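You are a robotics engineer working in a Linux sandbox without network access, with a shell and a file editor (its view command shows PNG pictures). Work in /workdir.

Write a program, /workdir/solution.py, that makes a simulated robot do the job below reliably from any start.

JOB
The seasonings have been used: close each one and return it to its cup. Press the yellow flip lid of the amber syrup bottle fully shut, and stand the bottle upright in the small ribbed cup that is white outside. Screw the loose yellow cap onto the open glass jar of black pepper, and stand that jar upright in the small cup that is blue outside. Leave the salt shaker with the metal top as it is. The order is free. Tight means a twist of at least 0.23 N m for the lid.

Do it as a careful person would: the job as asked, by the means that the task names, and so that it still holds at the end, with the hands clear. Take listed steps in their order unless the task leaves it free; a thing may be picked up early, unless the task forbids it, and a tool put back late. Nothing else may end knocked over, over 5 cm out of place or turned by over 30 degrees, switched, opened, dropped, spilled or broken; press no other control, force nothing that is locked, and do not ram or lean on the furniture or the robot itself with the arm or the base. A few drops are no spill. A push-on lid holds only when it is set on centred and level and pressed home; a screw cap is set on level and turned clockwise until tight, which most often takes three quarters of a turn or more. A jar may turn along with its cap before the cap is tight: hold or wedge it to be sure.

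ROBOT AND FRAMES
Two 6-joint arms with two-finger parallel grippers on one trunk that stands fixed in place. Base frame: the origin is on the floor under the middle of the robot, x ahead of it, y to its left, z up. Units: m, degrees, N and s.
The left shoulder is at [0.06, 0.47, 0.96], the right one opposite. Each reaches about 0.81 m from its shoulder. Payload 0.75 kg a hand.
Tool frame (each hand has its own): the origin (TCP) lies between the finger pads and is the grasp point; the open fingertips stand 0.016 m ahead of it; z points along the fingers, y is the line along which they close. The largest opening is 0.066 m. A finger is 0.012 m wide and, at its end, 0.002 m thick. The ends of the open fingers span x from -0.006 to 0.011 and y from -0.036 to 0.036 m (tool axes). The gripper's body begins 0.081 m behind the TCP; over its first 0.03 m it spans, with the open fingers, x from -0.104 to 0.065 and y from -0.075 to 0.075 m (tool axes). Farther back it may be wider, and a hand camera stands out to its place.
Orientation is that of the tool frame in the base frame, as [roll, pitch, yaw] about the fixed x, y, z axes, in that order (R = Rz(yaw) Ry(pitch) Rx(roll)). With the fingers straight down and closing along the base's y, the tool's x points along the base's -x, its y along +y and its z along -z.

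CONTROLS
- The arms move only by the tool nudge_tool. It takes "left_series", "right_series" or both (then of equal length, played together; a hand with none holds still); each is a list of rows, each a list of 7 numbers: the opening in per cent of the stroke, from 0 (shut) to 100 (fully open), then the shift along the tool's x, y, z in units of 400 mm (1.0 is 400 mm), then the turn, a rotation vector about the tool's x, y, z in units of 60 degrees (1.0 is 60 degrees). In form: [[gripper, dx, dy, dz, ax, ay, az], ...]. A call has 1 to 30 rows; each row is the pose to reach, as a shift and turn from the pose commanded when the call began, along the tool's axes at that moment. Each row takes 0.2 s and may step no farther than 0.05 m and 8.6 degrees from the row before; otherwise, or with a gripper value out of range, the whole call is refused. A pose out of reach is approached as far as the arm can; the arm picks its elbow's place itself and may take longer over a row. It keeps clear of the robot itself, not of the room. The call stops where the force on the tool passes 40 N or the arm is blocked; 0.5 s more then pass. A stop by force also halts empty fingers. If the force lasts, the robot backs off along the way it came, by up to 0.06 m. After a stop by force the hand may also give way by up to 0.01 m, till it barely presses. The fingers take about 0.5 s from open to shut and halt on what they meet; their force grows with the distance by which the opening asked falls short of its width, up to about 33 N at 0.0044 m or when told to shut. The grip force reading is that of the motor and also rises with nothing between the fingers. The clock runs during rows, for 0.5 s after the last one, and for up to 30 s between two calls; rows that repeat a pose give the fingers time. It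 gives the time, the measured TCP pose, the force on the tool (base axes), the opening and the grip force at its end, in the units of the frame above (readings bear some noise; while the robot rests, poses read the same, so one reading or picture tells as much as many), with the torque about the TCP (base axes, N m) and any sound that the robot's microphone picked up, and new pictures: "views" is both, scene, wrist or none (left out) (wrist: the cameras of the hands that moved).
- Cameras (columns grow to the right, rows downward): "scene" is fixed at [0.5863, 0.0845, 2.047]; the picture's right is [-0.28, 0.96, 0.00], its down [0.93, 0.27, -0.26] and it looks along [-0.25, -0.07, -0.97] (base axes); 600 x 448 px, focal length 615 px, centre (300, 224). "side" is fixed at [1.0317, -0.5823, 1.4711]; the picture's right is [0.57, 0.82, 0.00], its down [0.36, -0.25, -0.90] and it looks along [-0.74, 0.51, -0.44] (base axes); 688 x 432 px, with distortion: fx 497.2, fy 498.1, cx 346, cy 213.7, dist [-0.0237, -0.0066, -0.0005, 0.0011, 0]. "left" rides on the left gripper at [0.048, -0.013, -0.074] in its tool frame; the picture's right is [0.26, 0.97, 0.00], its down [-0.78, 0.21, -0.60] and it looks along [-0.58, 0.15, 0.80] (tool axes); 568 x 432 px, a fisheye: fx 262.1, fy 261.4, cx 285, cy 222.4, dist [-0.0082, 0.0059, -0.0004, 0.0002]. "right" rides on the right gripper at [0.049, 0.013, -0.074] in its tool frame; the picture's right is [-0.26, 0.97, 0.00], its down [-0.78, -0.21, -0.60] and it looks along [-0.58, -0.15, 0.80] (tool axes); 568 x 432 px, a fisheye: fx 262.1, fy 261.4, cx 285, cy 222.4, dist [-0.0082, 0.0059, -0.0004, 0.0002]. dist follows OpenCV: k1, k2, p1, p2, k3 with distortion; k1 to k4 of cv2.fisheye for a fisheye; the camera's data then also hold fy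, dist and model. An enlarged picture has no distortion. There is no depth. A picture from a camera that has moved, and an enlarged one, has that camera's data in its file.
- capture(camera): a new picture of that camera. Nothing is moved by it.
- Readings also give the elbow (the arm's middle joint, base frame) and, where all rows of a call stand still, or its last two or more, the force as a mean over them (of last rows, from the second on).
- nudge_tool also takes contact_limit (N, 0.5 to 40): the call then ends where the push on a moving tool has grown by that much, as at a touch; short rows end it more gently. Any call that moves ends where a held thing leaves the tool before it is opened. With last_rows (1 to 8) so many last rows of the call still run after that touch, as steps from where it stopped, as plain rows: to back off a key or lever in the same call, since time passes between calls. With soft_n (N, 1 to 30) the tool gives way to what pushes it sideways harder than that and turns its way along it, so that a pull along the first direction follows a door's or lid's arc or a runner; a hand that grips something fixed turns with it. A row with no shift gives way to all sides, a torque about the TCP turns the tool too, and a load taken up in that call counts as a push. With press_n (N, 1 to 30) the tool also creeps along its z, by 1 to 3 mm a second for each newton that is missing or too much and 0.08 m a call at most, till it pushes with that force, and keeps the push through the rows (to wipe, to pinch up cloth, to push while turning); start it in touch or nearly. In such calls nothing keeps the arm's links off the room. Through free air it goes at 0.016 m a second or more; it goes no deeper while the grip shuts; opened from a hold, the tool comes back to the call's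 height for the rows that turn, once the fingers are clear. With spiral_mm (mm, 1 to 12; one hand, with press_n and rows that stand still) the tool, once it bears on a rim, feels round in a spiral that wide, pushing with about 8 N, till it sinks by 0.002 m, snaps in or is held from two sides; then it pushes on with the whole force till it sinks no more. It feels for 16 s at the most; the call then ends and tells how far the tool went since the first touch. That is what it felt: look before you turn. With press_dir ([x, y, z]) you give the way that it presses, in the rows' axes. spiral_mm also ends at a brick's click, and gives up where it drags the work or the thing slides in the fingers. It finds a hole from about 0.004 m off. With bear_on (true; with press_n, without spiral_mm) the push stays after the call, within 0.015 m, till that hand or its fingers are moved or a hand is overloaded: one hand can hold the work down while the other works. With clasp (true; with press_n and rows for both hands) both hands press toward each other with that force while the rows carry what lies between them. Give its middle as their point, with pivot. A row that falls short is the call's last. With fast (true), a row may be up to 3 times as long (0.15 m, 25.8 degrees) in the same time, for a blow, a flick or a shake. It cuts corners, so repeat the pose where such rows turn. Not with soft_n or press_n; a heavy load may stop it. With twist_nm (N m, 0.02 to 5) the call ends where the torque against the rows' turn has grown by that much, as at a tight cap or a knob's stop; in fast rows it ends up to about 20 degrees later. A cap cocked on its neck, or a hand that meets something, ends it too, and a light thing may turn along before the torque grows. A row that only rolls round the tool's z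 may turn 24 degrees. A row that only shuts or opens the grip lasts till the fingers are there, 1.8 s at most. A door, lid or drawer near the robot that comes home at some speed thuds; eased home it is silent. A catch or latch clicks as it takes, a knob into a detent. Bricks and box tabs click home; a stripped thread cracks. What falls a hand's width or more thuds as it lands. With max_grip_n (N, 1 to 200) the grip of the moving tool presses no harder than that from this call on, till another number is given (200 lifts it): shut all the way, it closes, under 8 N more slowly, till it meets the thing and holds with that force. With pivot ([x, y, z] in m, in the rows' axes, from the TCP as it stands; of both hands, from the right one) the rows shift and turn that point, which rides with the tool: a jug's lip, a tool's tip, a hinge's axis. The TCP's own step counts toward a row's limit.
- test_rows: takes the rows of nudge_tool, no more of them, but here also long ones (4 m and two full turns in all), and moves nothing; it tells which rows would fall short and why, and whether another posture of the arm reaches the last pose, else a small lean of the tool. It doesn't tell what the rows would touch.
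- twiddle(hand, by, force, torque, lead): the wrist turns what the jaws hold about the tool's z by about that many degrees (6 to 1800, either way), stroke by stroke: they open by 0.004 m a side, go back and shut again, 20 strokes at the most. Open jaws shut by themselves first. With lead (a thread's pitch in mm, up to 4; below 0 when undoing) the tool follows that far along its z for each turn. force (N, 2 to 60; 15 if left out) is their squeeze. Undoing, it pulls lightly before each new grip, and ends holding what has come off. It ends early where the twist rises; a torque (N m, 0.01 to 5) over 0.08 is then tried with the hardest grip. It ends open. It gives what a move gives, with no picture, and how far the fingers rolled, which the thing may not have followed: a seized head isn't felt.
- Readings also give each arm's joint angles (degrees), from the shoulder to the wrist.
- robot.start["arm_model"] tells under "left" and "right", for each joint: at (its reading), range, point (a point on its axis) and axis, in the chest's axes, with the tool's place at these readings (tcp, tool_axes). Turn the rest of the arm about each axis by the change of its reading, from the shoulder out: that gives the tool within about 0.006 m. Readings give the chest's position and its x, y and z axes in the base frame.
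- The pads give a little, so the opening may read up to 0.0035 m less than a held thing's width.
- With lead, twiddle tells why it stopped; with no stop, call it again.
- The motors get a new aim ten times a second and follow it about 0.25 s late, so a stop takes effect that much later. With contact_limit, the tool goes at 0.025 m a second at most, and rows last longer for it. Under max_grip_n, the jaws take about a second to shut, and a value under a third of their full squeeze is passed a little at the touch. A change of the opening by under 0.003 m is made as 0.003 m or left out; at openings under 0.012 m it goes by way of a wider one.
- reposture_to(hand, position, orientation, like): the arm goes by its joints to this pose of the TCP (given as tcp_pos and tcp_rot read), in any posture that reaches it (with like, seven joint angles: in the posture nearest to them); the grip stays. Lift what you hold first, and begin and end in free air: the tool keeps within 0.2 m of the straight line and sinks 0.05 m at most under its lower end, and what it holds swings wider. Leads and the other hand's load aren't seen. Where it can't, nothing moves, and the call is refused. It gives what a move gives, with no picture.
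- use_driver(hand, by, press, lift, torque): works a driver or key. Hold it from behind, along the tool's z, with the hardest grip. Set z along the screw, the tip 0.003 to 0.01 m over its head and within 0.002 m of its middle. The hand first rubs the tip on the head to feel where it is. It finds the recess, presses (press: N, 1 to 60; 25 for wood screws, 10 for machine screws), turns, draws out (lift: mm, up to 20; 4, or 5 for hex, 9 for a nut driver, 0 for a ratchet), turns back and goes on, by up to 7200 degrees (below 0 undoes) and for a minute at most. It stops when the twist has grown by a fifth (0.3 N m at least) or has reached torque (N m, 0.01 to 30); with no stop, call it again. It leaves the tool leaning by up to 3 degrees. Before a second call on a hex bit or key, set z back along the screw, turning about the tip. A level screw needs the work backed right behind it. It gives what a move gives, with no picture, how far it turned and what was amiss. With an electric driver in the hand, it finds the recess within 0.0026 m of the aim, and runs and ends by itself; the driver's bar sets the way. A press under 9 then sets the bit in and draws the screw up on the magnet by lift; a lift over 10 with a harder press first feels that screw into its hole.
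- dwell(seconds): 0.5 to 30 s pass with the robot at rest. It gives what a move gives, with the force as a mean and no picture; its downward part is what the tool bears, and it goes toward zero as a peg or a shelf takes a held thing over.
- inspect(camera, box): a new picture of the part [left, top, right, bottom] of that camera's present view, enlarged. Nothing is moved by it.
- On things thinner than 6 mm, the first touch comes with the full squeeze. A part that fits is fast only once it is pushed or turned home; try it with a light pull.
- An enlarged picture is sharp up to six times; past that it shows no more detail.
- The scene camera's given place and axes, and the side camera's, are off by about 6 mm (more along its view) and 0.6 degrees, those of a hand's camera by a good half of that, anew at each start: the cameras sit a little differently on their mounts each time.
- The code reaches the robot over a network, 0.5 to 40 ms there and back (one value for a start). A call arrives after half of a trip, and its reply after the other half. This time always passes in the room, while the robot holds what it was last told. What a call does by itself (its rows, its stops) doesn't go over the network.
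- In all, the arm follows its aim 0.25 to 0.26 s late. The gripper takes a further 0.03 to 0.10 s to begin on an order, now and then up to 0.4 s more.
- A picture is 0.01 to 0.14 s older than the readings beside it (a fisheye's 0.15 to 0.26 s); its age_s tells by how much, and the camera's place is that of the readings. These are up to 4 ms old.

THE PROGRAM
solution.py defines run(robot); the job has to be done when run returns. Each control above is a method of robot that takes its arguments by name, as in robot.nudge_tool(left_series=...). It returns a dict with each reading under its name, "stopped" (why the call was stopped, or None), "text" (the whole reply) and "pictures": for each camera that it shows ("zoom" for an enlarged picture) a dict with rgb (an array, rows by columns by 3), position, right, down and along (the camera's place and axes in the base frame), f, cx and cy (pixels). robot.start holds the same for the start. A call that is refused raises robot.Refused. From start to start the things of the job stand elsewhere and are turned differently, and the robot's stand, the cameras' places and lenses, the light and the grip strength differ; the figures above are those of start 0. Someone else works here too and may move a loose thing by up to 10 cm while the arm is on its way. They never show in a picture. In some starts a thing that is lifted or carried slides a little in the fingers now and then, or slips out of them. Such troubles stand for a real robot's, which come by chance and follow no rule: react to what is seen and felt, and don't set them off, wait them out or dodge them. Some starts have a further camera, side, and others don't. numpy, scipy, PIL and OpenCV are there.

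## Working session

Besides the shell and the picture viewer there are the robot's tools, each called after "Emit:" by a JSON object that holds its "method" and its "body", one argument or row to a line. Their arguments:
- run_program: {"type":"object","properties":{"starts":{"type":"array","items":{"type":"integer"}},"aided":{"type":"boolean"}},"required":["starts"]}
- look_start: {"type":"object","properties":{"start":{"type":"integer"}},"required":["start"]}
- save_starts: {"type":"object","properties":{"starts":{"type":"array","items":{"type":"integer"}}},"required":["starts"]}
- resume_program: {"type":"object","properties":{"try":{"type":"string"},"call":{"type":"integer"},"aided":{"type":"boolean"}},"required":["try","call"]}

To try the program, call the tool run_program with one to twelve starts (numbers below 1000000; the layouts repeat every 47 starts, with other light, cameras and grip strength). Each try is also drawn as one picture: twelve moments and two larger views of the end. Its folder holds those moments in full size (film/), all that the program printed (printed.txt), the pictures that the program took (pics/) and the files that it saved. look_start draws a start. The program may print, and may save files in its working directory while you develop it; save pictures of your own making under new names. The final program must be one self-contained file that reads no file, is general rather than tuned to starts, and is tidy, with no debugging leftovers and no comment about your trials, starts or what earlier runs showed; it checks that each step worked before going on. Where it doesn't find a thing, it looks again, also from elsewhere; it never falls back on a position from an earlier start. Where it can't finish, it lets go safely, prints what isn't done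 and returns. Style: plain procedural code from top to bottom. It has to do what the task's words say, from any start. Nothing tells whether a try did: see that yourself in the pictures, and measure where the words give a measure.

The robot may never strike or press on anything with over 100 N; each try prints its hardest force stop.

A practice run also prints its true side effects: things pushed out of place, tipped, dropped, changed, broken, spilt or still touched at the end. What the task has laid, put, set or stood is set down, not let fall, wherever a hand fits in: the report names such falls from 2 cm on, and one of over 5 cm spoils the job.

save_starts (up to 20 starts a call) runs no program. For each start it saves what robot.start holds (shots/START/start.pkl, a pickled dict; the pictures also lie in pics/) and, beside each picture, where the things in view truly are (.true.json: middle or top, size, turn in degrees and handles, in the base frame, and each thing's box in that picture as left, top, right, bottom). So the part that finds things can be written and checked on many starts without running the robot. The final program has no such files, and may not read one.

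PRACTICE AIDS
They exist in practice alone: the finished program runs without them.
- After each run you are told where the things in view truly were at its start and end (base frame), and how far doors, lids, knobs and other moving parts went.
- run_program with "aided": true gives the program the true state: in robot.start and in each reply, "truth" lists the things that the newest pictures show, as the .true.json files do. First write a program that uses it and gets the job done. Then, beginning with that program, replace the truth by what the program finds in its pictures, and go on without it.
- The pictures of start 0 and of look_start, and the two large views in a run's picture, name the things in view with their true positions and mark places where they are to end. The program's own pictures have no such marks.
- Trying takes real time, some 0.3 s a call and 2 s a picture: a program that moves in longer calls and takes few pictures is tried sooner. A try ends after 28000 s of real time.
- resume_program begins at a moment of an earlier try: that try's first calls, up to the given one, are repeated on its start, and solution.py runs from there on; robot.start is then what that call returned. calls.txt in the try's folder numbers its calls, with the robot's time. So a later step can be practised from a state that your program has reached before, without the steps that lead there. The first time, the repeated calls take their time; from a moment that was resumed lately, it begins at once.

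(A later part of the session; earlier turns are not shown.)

```bash
cd /workdir; ls; ls src dev runs; cat src/a_model.py
```

```text
dev
pics
runs
shots
solution.py
src
start0
dev:
__pycache__
a.png
b.png
build.sh
expo.py
f_37_left.png
f_37_right.png
f_t0_left.png
f_t0_right.png
f_t5_left.png
f_t5_right.png
fing.py
fit0.py
fv.py
hy.py
kin0.py
lib0.py
lib1.py
m_scene0.png
m_scene1.png
m_side0.png
m_side1.png
mo.py
mont.py
o.txt
ov.py
poses.pkl
rect.py
sol.py
summ.py

runs:
004_start0
005_start0
006_start0
006_start37
006_start5
007_start0
007_start24
007_start47
007_start6

src:
a_model.py
b_vision.py
"""Shut the syrup bottle, cap the pepper jar, and stand each in its cup.

One Kalman filter holds the poses of the things together with the errors of the arms and cameras;
it is fed with the outlines of the things in every picture. The arms are steered in the true poses
that the filter gives, and every step is checked in a picture or by feel before the next begins.
"""
import cv2
import numpy as np
from scipy.spatial.transform import Rotation

DEG = np.pi / 180
UP = np.array([0.0, 0.0, 1.0])
SIDE = {'left': 1, 'right': -1}
OTHER = {'left': 'right', 'right': 'left'}
COUNTER = 0.915
STROKE = 0.066

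world = {}


# ---------------------------------------------------------------- geometry

def turn(axis, angle):
    """Rotation about the x, y or z axis (0, 1, 2)."""
    matrix = np.eye(3)
    i, j = (axis + 1) % 3, (axis + 2) % 3
    matrix[i, i] = matrix[j, j] = np.cos(angle)
    matrix[j, i] = np.sin(angle)
    matrix[i, j] = -matrix[j, i]
    return matrix


def frame(position=(0, 0, 0), rotation=None):
    pose = np.eye(4)
    pose[:3, 3] = position
    if rotation is not None:
        pose[:3, :3] = rotation
    return pose


def twist(vector):
    """The pose given by a shift and a rotation vector."""
    return frame(vector[:3], cv2.Rodrigues(np.array(vector[3:], float))[0])


def untwist(pose):
    return np.r_[pose[:3, 3], Rotation.from_matrix(pose[:3, :3]).as_rotvec()]


def inverse(pose):
    return frame(-pose[:3, :3].T @ pose[:3, 3], pose[:3, :3].T)


def apply(pose, points):
    return np.asarray(points) @ pose[:3, :3].T + pose[:3, 3]


def shifted(pose, shift):
    return frame(pose[:3, 3] + shift, pose[:3, :3])


def unit(vectors):
    return vectors / (np.linalg.norm(vectors, axis=-1, keepdims=True) + 1e-12)


def wrap(angle):
    return (angle + np.pi) % (2 * np.pi) - np.pi


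def ramp(value, zero, one):
    return np.clip((value - zero) / (one - zero), 0, 1)


# ---------------------------------------------------------------- shapes

def rings(*sections, centre=(0, 0)):
    """Points of a convex solid from sections (height, radius[, other radius, squareness]) in mm."""
    angle = np.arange(40) * np.pi / 20
    round_ = np.c_[np.cos(angle), np.sin(angle)]
    points = []
    for height, radius, *rest in sections:
        other, squareness = rest or (radius, 2)
        flat = np.sign(round_) * abs(round_) ** (2 / squareness) * (radius, other) + centre
        points.append(np.c_[flat, np.full(len(flat), height)])
    return np.vstack(points) / 1000


def wedge(sign, *sections):
    """Points of a finger piece from sections (z, x from, x to, thickness) in mm."""
    return np.array([(x, sign * y, z) for z, low, high, thick in sections
                     for x in (low, high) for y in (0, thick)]) / 1000


CUP = rings((0, 41.5), (3, 43), (38, 44.3), (43, 45), (45, 44.5), (46, 43))
CUP_MOUTH = rings((44.5, 40.5))
FINGER = ((16, -4.5, 4.5, 2), (-30, -19, 19, 16))
FINGER_ROOT = ((-22, -20, 26, 22), (-36, -25, 32, 30), (-62, -27, 28, 40))

# Each thing: its convex parts with the colour that each shows, and the radius and height that it takes up.
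PARTS = {
    'bottle': [(rings((0, 32, 19, 2.6), (5, 36, 23, 2.6), (100, 36, 23, 2.6), (110, 34.5, 22.5, 2.6), (152, 16)), 'gold'),
               (rings((153, 19), (165, 19)), 'gold')],
    'lid': [(rings((0, 19), (8, 19), (9.5, 17.5), centre=(0, -19.5)), 'gold')],
    'blue cup': [(CUP, 'blue')],
    'cap': [(rings((0, 19.3), (16, 19.2), (18, 17.8)), 'gold')],
    'jar': [(rings((0, 19.5), (3, 21.5), (71, 21.5), (78, 18)), 'pepper'), (rings((80, 17), (99, 17)), None)],
    'white cup': [(CUP, None), (CUP_MOUTH, None)],
    'shaker': [(rings((0, 19), (4, 21), (62, 17.5), (76, 16.3), (84, 11), (88, 3)), 'metal')],
}
PARTS['blue cup'].append((CUP_MOUTH, None))
HINGE = np.array([0, 0.019, 0.167])


# ---------------------------------------------------------------- arms

SIGNS = {hand: np.array([-side, 1, 1, -side, 1, -side]) for hand, side in SIDE.items()}
UPPER_ARM = np.array([0.06, 0, 0.3])
FOREARM, WRIST = 0.3, 0.2
LIMITS = np.array([[-170, -100, 16, -170, -101, -172], [170, 67, 174, 170, 122, 172]]) * DEG


def shoulder(hand):
    return np.array([0.06, 0.47 * SIDE[hand], 0.96])


def forward(hand, joints):
    """The tool's pose at these six joint angles."""
    waist = turn(2, joints[0])
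    forearm = waist @ turn(1, joints[1] + joints[2])
    tool = forearm @ turn(2, joints[3]) @ turn(1, joints[4]) @ turn(2, joints[5])
    wrist = shoulder(hand) + waist @ turn(1, joints[1]) @ UPPER_ARM + FOREARM * forearm[:, 2]
    return frame(wrist + WRIST * tool[:, 2], tool)


def backward(hand, pose, near=np.zeros(6)):
    """The joint angles for a tool pose, with the wrist nearest to the given ones; None out of reach."""
    wrist = pose[:3, 3] - WRIST * pose[:3, 2] - shoulder(hand)
    upper, offset = np.linalg.norm(UPPER_ARM), np.arctan2(UPPER_ARM[0], UPPER_ARM[2])
    cosine = (wrist @ wrist - upper ** 2 - FOREARM ** 2) / (2 * upper * FOREARM)
    if abs(cosine) > 1:
        return None
    elbow = np.arccos(cosine)
    lean = np.arctan2(np.hypot(*wrist[:2]), wrist[2]) - np.arctan2(FOREARM * np.sin(elbow), upper + FOREARM * cosine)
    waist = np.arctan2(wrist[1], wrist[0])
    rest = (turn(2, waist) @ turn(1, lean + elbow)).T @ pose[:3, :3]
    roll = near[3] + wrap(2 * (np.arctan2(rest[1, 2], rest[0, 2]) - near[3])) / 2
    rest = turn(2, -roll) @ rest
    spin = near[5] + wrap(np.arctan2(rest[1, 0], rest[1, 1]) - near[5])
    return np.array([waist, lean - offset, elbow + offset, roll, np.arctan2(rest[0, 2], rest[2, 2]), spin])


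def read_pose(reading, hand):
    return frame(reading[hand + '_tcp_pos'], Rotation.from_euler('xyz', reading[hand + '_tcp_rot'], degrees=True).as_matrix())


def read_joints(reading, hand):
    return np.delete(reading[hand + '_joint angles'], 2) * DEG * SIGNS[hand]


def hand_balls():
    """Balls (x, y, z, radius, share of the opening in y) that cover a hand, in its tool frame."""
    finger = [(0, 3, 11, 6), (0, 6, 0, 10), (0, 9, -14, 15), (-9, 14, -34, 19), (12, 14, -34, 19), (0, 22, -56, 27)]
    body = [(0, -52, -80, 27), (0, -18, -80, 27), (0, 18, -80, 27), (0, 52, -80, 27), (48, -8, -76, 18), (48, 8, -76, 18),
            (-82, 0, -110, 30), (-45, 0, -112, 24), (-12, 0, -115, 36), (-8, 0, -155, 38), (0, 0, -200, 40)]
    balls = [(x, sign * y, z, r, sign * 500) for x, y, z, r in finger for sign in (1, -1)]
    return np.array(balls + [(*ball, 0) for ball in body]) / 1000


HAND_BALLS = hand_balls()


def arm_balls(hand, joints, opening):
    """Centres and radii of balls that cover the hand and its arm at these true joint angles."""
    tool = forward(hand, joints)
    centres = apply(tool, HAND_BALLS[:, :3] + np.outer(HAND_BALLS[:, 4] * opening, (0, 1, 0)))
    elbow = shoulder(hand) + turn(2, joints[0]) @ turn(1, joints[1]) @ UPPER_ARM
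    links = np.r_[np.linspace(centres[-1], elbow, 7)[1:], np.linspace(elbow, shoulder(hand), 5)[1:]]
    return np.r_[centres, links], np.r_[HAND_BALLS[:, 3], np.full(len(links), 0.042)]


# ---------------------------------------------------------------- the filter's state

def spread(metres, degrees):
    return np.r_[np.broadcast_to(metres, 3), np.broadcast_to(degrees, 3) * DEG]


# Blocks of six numbers each: the errors of cameras and arms, and the poses of the things.
ERRORS = {
    'scene': spread(0.008, 0.7), 'side': spread(0.008, 0.7), 'shot': spread(0.0006, 0.12),
    'left': spread(0.003, 0.35), 'left joints': np.array([1.5, 1.2, 1.2, 3.5, 2.5, 3.5]) * DEG, 'left foot': spread(0.005, 0.1),
    'right': spread(0.003, 0.35), 'right joints': np.array([1.5, 1.2, 1.2, 3.5, 2.5, 3.5]) * DEG, 'right foot': spread(0.005, 0.1),
}
BLOCK = {name: slice(6 * i, 6 * i + 6) for i, name in enumerate([*ERRORS, *PARTS, 'edge'])}


def begin(robot):
    start = robot.start
    world.update(robot=robot, reading=start, things={}, mount={}, x=np.zeros(6 * len(BLOCK)), P=np.eye(6 * len(BLOCK)))
    for name, sigma in ERRORS.items():
        reset_block(name, sigma)
    for hand in SIDE:
        world['mount'][hand] = inverse(read_pose(start, hand)) @ camera_frame(start['pictures'][hand])


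def reset_block(name, sigma):
    block = BLOCK[name]
    world['x'][block] = 0
    world['P'][block, :] = 0
    world['P'][:, block] = 0
    world['P'][block, block] = np.diag(np.square(sigma) + 1e-12)


def loosen(name, sigma):
    world['P'][BLOCK[name], BLOCK[name]] += np.diag(np.square(sigma))


def put_thing(name, pose, sigma, parent=None):
    """Enter a thing at a pose: in the room, or relative to the hand or thing that carries it."""
    world['things'][name] = {'base': pose, 'parent': parent}
    reset_block(name, sigma)


def arm_state(hand):
    reading = world['reading']
    return read_pose(reading, hand), read_joints(reading, hand), reading[hand + '_gripper_width']


def pose_of(name, x=None, arms=None):
    """The true pose of a thing or of a hand's tool."""
    x = world['x'] if x is None else x
    if name in SIDE:
        pose, joints, _ = arms[name] if arms else arm_state(name)
        foot = frame(shoulder(name)) @ twist(x[BLOCK[name + ' foot']]) @ frame(-shoulder(name))
        return foot @ forward(name, joints + x[BLOCK[name + ' joints']]) @ inverse(forward(name, joints)) @ pose
    thing = world['things'][name]
    pose = thing['base'] @ twist(x[BLOCK[name]])
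    return pose_of(thing['parent'], x, arms) @ pose if thing['parent'] else pose


def place_of(name):
    return pose_of(name)[:3, 3]


def lineage(name):
    """The thing and all that carry it."""
    parent = world['things'][name]['parent'] if name in world['things'] else None
    return [name] + (lineage(parent) if parent else [])
```

```bash
cd /workdir; cat src/b_vision.py; echo ------; cat dev/lib1.py; echo -----; cat dev/lib0.py; cat dev/build.sh
```

```text
# ---------------------------------------------------------------- pictures

def camera_frame(picture):
    return frame(picture['position'], np.c_[picture['right'], picture['down'], picture['along']])


def camera_pose(view, x):
    name = view['camera']
    given = pose_of(name, x, view['arms']) @ twist(x[BLOCK['shot']]) @ world['mount'][name] if name in SIDE else view['frame']
    return given @ twist(x[BLOCK[name]])


def pixels(view, points):
    """Where points given in the camera's axes fall in the picture."""
    k = view.get('dist')
    if view.get('model') == 'fisheye':
        off = np.hypot(points[..., 0], points[..., 1]) + 1e-9
        angle = np.arctan2(off, points[..., 2])
        square = np.minimum(angle * angle, 3)
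        scale = angle * (1 + square * (k[0] + square * (k[1] + square * (k[2] + square * k[3])))) / off
        u, v = points[..., 0] * scale, points[..., 1] * scale
    else:
        depth = np.maximum(points[..., 2], 1e-3)
        u, v = points[..., 0] / depth, points[..., 1] / depth
        if k is not None:
            square = np.minimum(u * u + v * v, 2)
            scale = 1 + square * (k[0] + square * (k[1] + square * k[4]))
            u, v = (u * scale + 2 * k[2] * u * v + k[3] * (square + 2 * u * u),
                    v * scale + 2 * k[3] * u * v + k[2] * (square + 2 * v * v))
    return np.stack([view['cx'] + view['f'] * u, view['cy'] + view.get('fy', view['f']) * v], -1)


def make_view(camera, picture):
    """A picture with its edges, its colours and the arms' state when it was taken."""
    view = dict(picture, camera=camera, frame=camera_frame(picture), arms={hand: arm_state(hand) for hand in SIDE})
    if camera in SIDE and picture.get('model') == 'fisheye':
        view['arms'][camera] = (view['frame'] @ inverse(world['mount'][camera]), *view['arms'][camera][1:])
    image = cv2.GaussianBlur(picture['rgb'].astype(np.float32) / 255, (0, 0), 0.7)
    grey = image[::4, ::4].reshape(-1, 3)
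    grey = grey[grey.min(1) >= 0.75 * grey.max(1)]
    white = np.median(grey[grey.sum(1) >= np.percentile(grey.sum(1), 75)], axis=0) + 1e-3
    image = np.clip(image / white * 0.85, 0, 1).astype(np.float32)
    lab = cv2.cvtColor(image, cv2.COLOR_RGB2Lab) * np.float32([0.8, 1.2, 1.2])
    view['slopes'] = cv2.Sobel(lab, cv2.CV_32F, 1, 0) / 8, cv2.Sobel(lab, cv2.CV_32F, 0, 1) / 8
    xx, xy, yy = (np.einsum('ijk,ijk->ij', view['slopes'][a], view['slopes'][b]) for a, b in ((0, 0), (0, 1), (1, 1)))
    strength = np.sqrt(np.hypot(xx - yy, 2 * xy))
    strength = strength ** 2 / (strength ** 2 + 1.0 ** 2)
    direction = np.arctan2(2 * xy, xx - yy)
    layers = [strength * ramp(np.cos(direction - k * np.pi / 8), 0.6, 0.95) for k in range(16)]
    view['edges'] = np.stack([cv2.GaussianBlur(layer.astype(np.float32), (0, 0), 0.8) for layer in layers])
    hue, saturation, value = cv2.split(cv2.cvtColor(image, cv2.COLOR_RGB2HSV))
    view['gold'] = ramp(hue, 28, 35) * ramp(hue, 75, 65) * ramp(saturation, 0.15, 0.45) * ramp(value, 0.12, 0.25)
    view['blue'] = ramp(abs(hue - 217), 32, 20) * ramp(saturation, 0.12, 0.35) * ramp(value, 0.1, 0.2)
    view['dark'] = ramp(value, 0.62, 0.35)
    view['pale'] = ramp(value, 0.3, 0.5) * ramp(saturation, 0.35, 0.2)
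    view['rim'] = np.ones(value.shape, bool)
    rows, columns = np.indices(value.shape)
    inner = (slice(3, -3), slice(3, -3))
    view['rim'][inner] = (np.hypot(columns - view['cx'], rows - view['cy']) > 1.1 * view['f'])[inner] & (view.get('model') == 'fisheye')
    return view


def sample(image, places, *layer):
    column = np.clip(np.rint(places[..., 0]).astype(np.int32), 0, image.shape[-1] - 1)
    row = np.clip(np.rint(places[..., 1]).astype(np.int32), 0, image.shape[-2] - 1)
    return image[(*layer, row, column)]


def outline(view, points, count=None):
    """Points spread along the outline of a convex solid that is given in the camera's axes."""
    axis = unit(points.mean(0))
    across = unit(np.cross(axis, (0.6, 0.8, 0.01)))
    flat = points @ np.c_[across, np.cross(axis, across)] / np.maximum(points @ axis, 1e-3)[:, None]
    hull = cv2.convexHull(np.float32(flat * 1000), returnPoints=False)[:, 0]
    hull = np.r_[hull, hull[0]]
    length = np.r_[0, np.cumsum(np.linalg.norm(np.diff(flat[hull], axis=0), axis=1))]
    count = count or int(np.clip(length[-1] * view['f'] / 3, 24, 120))
    stops = (np.arange(count) + 0.5) * length[-1] / count
    return np.stack([np.interp(stops, length, points[hull, i]) for i in range(3)], 1)


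def normals_of(places):
    along = unit(np.roll(places, -1, 0) - np.roll(places, 1, 0))
    normals = np.c_[along[:, 1], -along[:, 0]]
    return normals * np.sign(np.sum(normals * (places - places.mean(0))))


def cover(view, depth, points, margin):
    """Enter a solid, given in the camera's axes, into a map of the nearest distances."""
    if points[:, 2].max() > 0:
        mask = np.zeros(depth.shape, np.uint8)
        border = np.int32(np.clip(np.rint(pixels(view, outline(view, points, 60))), -9999, 9999))
        cv2.fillPoly(mask, [border], 1)
        cv2.polylines(mask, [border], True, 1, margin)
        depth[mask > 0] = np.minimum(depth[mask > 0], np.linalg.norm(points, axis=1).min())


def robot_depth(view, x):
    """How far from the camera the robot hides what lies behind it, pixel by pixel."""
    depth = np.where(view['rim'], 0, 9).astype(np.float32)
    to_camera = inverse(camera_pose(view, x))
    for hand, (_, joints, opening) in view['arms'].items():
        tool = to_camera @ pose_of(hand, x, view['arms'])
        for sign in (1, -1):
            for sections in (FINGER, FINGER_ROOT):
                cover(view, depth, apply(tool, wedge(sign, *sections) + (0, sign * opening / 2, 0)), 7)
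        if hand != view['camera']:
            centres, radii = arm_balls(hand, joints + x[BLOCK[hand + ' joints']], opening)
            centres = apply(to_camera, centres)
            for centre, place, radius in list(zip(centres, pixels(view, centres), radii))[12:]:
                distance = np.linalg.norm(centre)
                if centre[2] > 0.3 * distance:
                    mask = cv2.circle(np.zeros(depth.shape, np.uint8), np.int32(place), int(view['f'] * radius / distance + 3), 1, -1)
                    depth[mask > 0] = np.minimum(depth[mask > 0], distance - radius)
    return depth


def hiding(view, x, names):
    """The nearest distances of the robot and of all things but these."""
    depth = view['robot'].copy()
    to_camera = inverse(camera_pose(view, x))
    for name in world['things']:
        if name in PARTS and name not in names:
            pose = to_camera @ pose_of(name, x, view['arms'])
            for points, _ in PARTS[name]:
                cover(view, depth, apply(pose, points), 4)
    return depth


# ---------------------------------------------------------------- fitting outlines

def relative(view, x, name):
    return inverse(camera_pose(view, x)) @ pose_of(name, x, view['arms'])


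def sensitivity(view, x, name):
    """How a thing shifts and turns in the camera's axes with each number of the state."""
    blocks = {view['camera'], 'shot'}
    for link in lineage(name) + [view['camera']] * (view['camera'] in SIDE):
        blocks |= {link + ' joints', link + ' foot'} if link in SIDE else {link}
    undo = inverse(relative(view, x, name))
    change = np.zeros((6, len(x)))
    for block in blocks:
        for i in range(BLOCK[block].start, BLOCK[block].stop):
            moved = x.copy()
            moved[i] += 1e-6
            step = relative(view, moved, name) @ undo
            change[:, i] = np.r_[step[:3, 3], step[2, 1], step[0, 2], step[1, 0]] / 1e-6
    return change


def thing_marks(view, solids, count=None):
    """Outline points of solids (points in the camera's axes, colour) that do not hide each other."""
    borders = [outline(view, points, count) for points, _ in solids]
    places = [pixels(view, border) for border in borders]
    marks = []
    for i, (border, place) in enumerate(zip(borders, places)):
        keep = np.ones(len(border), bool)
        for j, (points, _) in enumerate(solids):
            if j != i and len(points) > len(CUP_MOUTH) and len(solids[i][0]) > len(CUP_MOUTH):
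                behind = np.linalg.norm(border, axis=1) > np.linalg.norm(points, axis=1).min()
                polygon = np.float32(places[j])
                keep &= ~behind | np.array([cv2.pointPolygonTest(polygon, point, True) < -1.5 for point in place.tolist()])
        marks.append((border[keep], normals_of(place)[keep], np.full(keep.sum(), i)))
    return [np.concatenate(column) for column in zip(*marks)]


def marks_of(view, x, name):
    """The points of a thing's outline in the camera's axes, their normals in the picture, and their parts."""
    pose = relative(view, x, name)
    if name in SIDE:
        opening = view['arms'][name][2]
        solids = [(apply(pose, wedge(sign, *FINGER) + (0, sign * opening / 2, 0)), None) for sign in (1, -1)]
        marks = [(border, normals_of(pixels(view, border)), np.zeros(len(border), int))
                 for border in (outline(view, points, 160) for points, _ in solids)]
        points, normals, parts = (np.concatenate(column) for column in zip(*marks))
        keep = apply(inverse(pose), points)[:, 2] > -0.008
        return points[keep], normals[keep], parts[keep]
    if name == 'edge':
        points = apply(pose, np.outer(np.linspace(-0.55, 0.55, 111), (0, 1, 0)))
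        along = unit(pixels(view, points + 0.001 * pose[:3, 1]) - pixels(view, points))
        return points, np.c_[along[:, 1], -along[:, 0]] * -1, np.zeros(len(points), int)
    return thing_marks(view, [(apply(pose, points), colour) for points, colour in PARTS[name]])


def pixel_slopes(view, points):
    """How points move in the picture as they shift and turn in the camera's axes: N x 2 x 6."""
    here = pixels(view, points)
    steps = [points + 1e-6 * axis for axis in np.eye(3)] + [points + 1e-6 * np.cross(axis, points) for axis in np.eye(3)]
    return np.stack([(pixels(view, step) - here) / 1e-6 for step in steps], 2)
------
import numpy as np, pickle, os, time
from scipy.spatial.transform import Rotation as Rot
from lib0 import project,truth,rotm,down
LOG=[]; S={}
SIDE={'left':1,'right':-1}
def rx(a): c,s=np.cos(a),np.sin(a); return np.array([[1,0,0],[0,c,-s],[0,s,c]])
def ry(a): c,s=np.cos(a),np.sin(a); return np.array([[c,0,s],[0,1,0],[-s,0,c]])
def rz(a): c,s=np.cos(a),np.sin(a); return np.array([[c,-s,0],[s,c,0],[0,0,1]])
def fk(h,q):
    R1=rz(q[0]); R=R1@ry(q[1]+q[2])
    p=np.array([0.06,0.47*SIDE[h],0.96])+R1@ry(q[1])@[0.06,0,0.3]+R@[0,0,0.3]
    R=R@rz(q[3])@ry(q[4])@rz(q[5])
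    return p+0.2*R[:,2],R
def ik(h,p,R,near=None):
    w=p-0.2*R[:,2]-[0.06,0.47*SIDE[h],0.96]; L=np.hypot(.06,.3); d=np.linalg.norm(w)
    c=(d*d-L*L-.09)/(.6*L)
    if abs(c)>1: return None
    e=np.arccos(c); a=np.arctan2(np.hypot(w[0],w[1]),w[2])-np.arctan2(.3*np.sin(e),L+.3*c); o=np.arctan2(.06,.3)
    q=[np.arctan2(w[1],w[0]),a-o,e+o]
    M=(rz(q[0])@ry(q[1]+q[2])).T@R
    near=np.zeros(6) if near is None else near
    a4=np.arctan2(M[1,2],M[0,2]); a4=near[3]+(a4-near[3]+np.pi/2)%np.pi-np.pi/2
    N=rz(a4).T@M; a5=np.arctan2(N[0,2],N[2,2]); a6=np.arctan2(N[1,0],N[1,1])
    return np.array(q+[a4,a5,near[5]+(a6-near[5]+np.pi)%(2*np.pi)-np.pi])
def joints(h,r=None):
    r=r or S['r']; s=SIDE[h]
    return np.radians(np.delete(r[h+'_joint angles'],2))*[-s,1,1,-s,1,-s]
def read(h,r=None):
    r=r or S['r']
    return np.array(r[h+'_tcp_pos']),rotm(r[h+'_tcp_rot'])
def note(tag,r):
    if 'left_tcp_pos' in r: S['r']=r
    r['cmd']={h:S['cmd'][h] for h in SIDE}
    LOG.append((tag,r))
    return r
def init(robot):
    S['robot']=robot; S['grip']={'left':100,'right':100}; S['r']=robot.start
    S['cmd']={h:read(h) for h in SIDE}
    note('start',robot.start)
def send(h,poses,tag='move',grip=None,**kw):
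    """poses: absolute commanded poses"""
    if grip is not None: S['grip'][h]=grip
    for i in range(0,len(poses),30):
        p0,R0=S['cmd'][h]; part=poses[i:i+30]
        rows=[[float(x) for x in (S['grip'][h],*(R0.T@(p-p0)/0.4),*(Rot.from_matrix(R0.T@R).as_rotvec(degrees=True)/60))] for p,R in part]
        r=S['robot'].nudge_tool(**{h+'_series':rows},**(kw if i+30>=len(poses) else {k:v for k,v in kw.items() if k!='views'}))
        S['cmd'][h]=part[-1]
        note(tag,r)
        if r['stopped']: print('STOP',tag,r['stopped']); break
    return r
def line(a,b,step=0.03,astep=7):
    w=Rot.from_matrix(a[1].T@b[1]).as_rotvec()
    n=int(max(1,np.ceil(np.linalg.norm(b[0]-a[0])/step),np.ceil(np.degrees(np.linalg.norm(w))/astep)))
    return [(a[0]+(b[0]-a[0])*k/n,a[1]@Rot.from_rotvec(w*k/n).as_matrix()) for k in range(1,n+1)]
def cmd(h,p,R,tag='move',step=0.03,hold=0,**kw):
    L=line(S['cmd'][h],(np.array(p,float),R),step)
    return send(h,L+[L[-1]]*hold,tag,**kw)
def cap(c,tag='cap'): return note(tag,S['robot'].capture(camera=c))
def zoom(c,box,tag='zoom'): return note(tag,S['robot'].inspect(camera=c,box=[int(b) for b in box]))
def save(name='log.pkl'): pickle.dump(LOG,open(name,'wb'))
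-----
import numpy as np, pickle, os, time
from scipy.spatial.transform import Rotation as Rot
LOG=[]
S={}
def rotm(r): return Rot.from_euler('xyz',r,degrees=True).as_matrix()
def pose(h,r=None):
    r=r or S['r']
    return np.array(r[h+'_tcp_pos']),rotm(r[h+'_tcp_rot'])
def note(tag,r):
    if 'left_tcp_pos' in r: S['r']=r
    LOG.append((tag,r))
    return r
def init(robot):
    S['robot']=robot; S['grip']={'left':100,'right':100}
    note('start',robot.start)
def down(yaw=0,tilt=0,roll=0):
    # tilt: fingers lean outward (toward heading yaw)
    return Rot.from_euler('z',yaw,degrees=True).as_matrix()@Rot.from_euler('y',-tilt,degrees=True).as_matrix()@np.diag([-1.,1,-1])@Rot.from_euler('z',roll,degrees=True).as_matrix()
def rows_to(h,p,R,step=0.03,astep=7,grip=None,hold=0):
    p0,R0=pose(h)
    d=R0.T@(np.array(p)-p0); w=Rot.from_matrix(R0.T@R).as_rotvec(degrees=True)
    n=int(max(1,np.ceil(np.linalg.norm(d)/step),np.ceil(np.linalg.norm(w)/astep)))
    if grip is not None: S['grip'][h]=grip
    g=S['grip'][h]
    rows=[[g,*(d*k/n/0.4),*(w*k/n/60)] for k in range(1,n+1)]
    return [[float(x) for x in r] for r in rows+[rows[-1]]*hold]
def move(h,p,R,tag='move',step=0.03,astep=7,grip=None,hold=0,**kw):
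    rows=rows_to(h,p,R,step,astep,grip,hold)
    while len(rows)>30:
        note(tag,S['robot'].nudge_tool(**{h+'_series':rows[:25]}))
        rows=rows_to(h,p,R,step,astep,grip,hold)
    r=note(tag,S['robot'].nudge_tool(**{h+'_series':rows},**kw))
    q,Q=pose(h)
    print(tag,h,'t',r['time'],'err',np.round((q-p)*1000,1),np.round(Rot.from_matrix(Q@R.T).as_rotvec(degrees=True),1),'F',r[h+'_ft_force'],'M',r[h+'_moment'],'w',r[h+'_gripper_width'],'J',r[h+'_joint angles'],r['stopped'])
    return r
def cap(c,tag='cap'):
    return note(tag,S['robot'].capture(camera=c))
def zoom(c,box,tag='zoom'):
    return note(tag,S['robot'].inspect(camera=c,box=[int(b) for b in box]))
def save(name='log.pkl'):
    pickle.dump(LOG,open(name,'wb'))
def truth(r):
    t=r['truth']
    t=t['things'] if isinstance(t,dict) else t
    return {x['name']:x for x in t if 'top' not in x}
def project(p,X):
    X=np.atleast_2d(X)-p['position']
    c=np.stack([X@p['right'],X@p['down'],X@p['along']],-1)
    fy=p.get('fy',p['f']); k=p.get('dist')
    if p.get('model')=='fisheye':
        r=np.hypot(c[:,0],c[:,1])+1e-12; th=np.arctan2(r,c[:,2]); t2=th*th
        s=th*(1+t2*(k[0]+t2*(k[1]+t2*(k[2]+t2*k[3]))))/r
        x,y=c[:,0]*s,c[:,1]*s
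    else:
        x,y=c[:,0]/c[:,2],c[:,1]/c[:,2]
        if k is not None:
            r2=x*x+y*y; g=1+r2*(k[0]+r2*(k[1]+r2*k[4]))
            x,y=x*g+2*k[2]*x*y+k[3]*(r2+2*x*x),y*g+k[2]*(r2+2*y*y)+2*k[3]*x*y
    return np.stack([p['cx']+p['f']*x,p['cy']+fy*y],-1)
#!/bin/bash
cd /workdir; cat src/[a-z]_*.py > dev/sol.py
```

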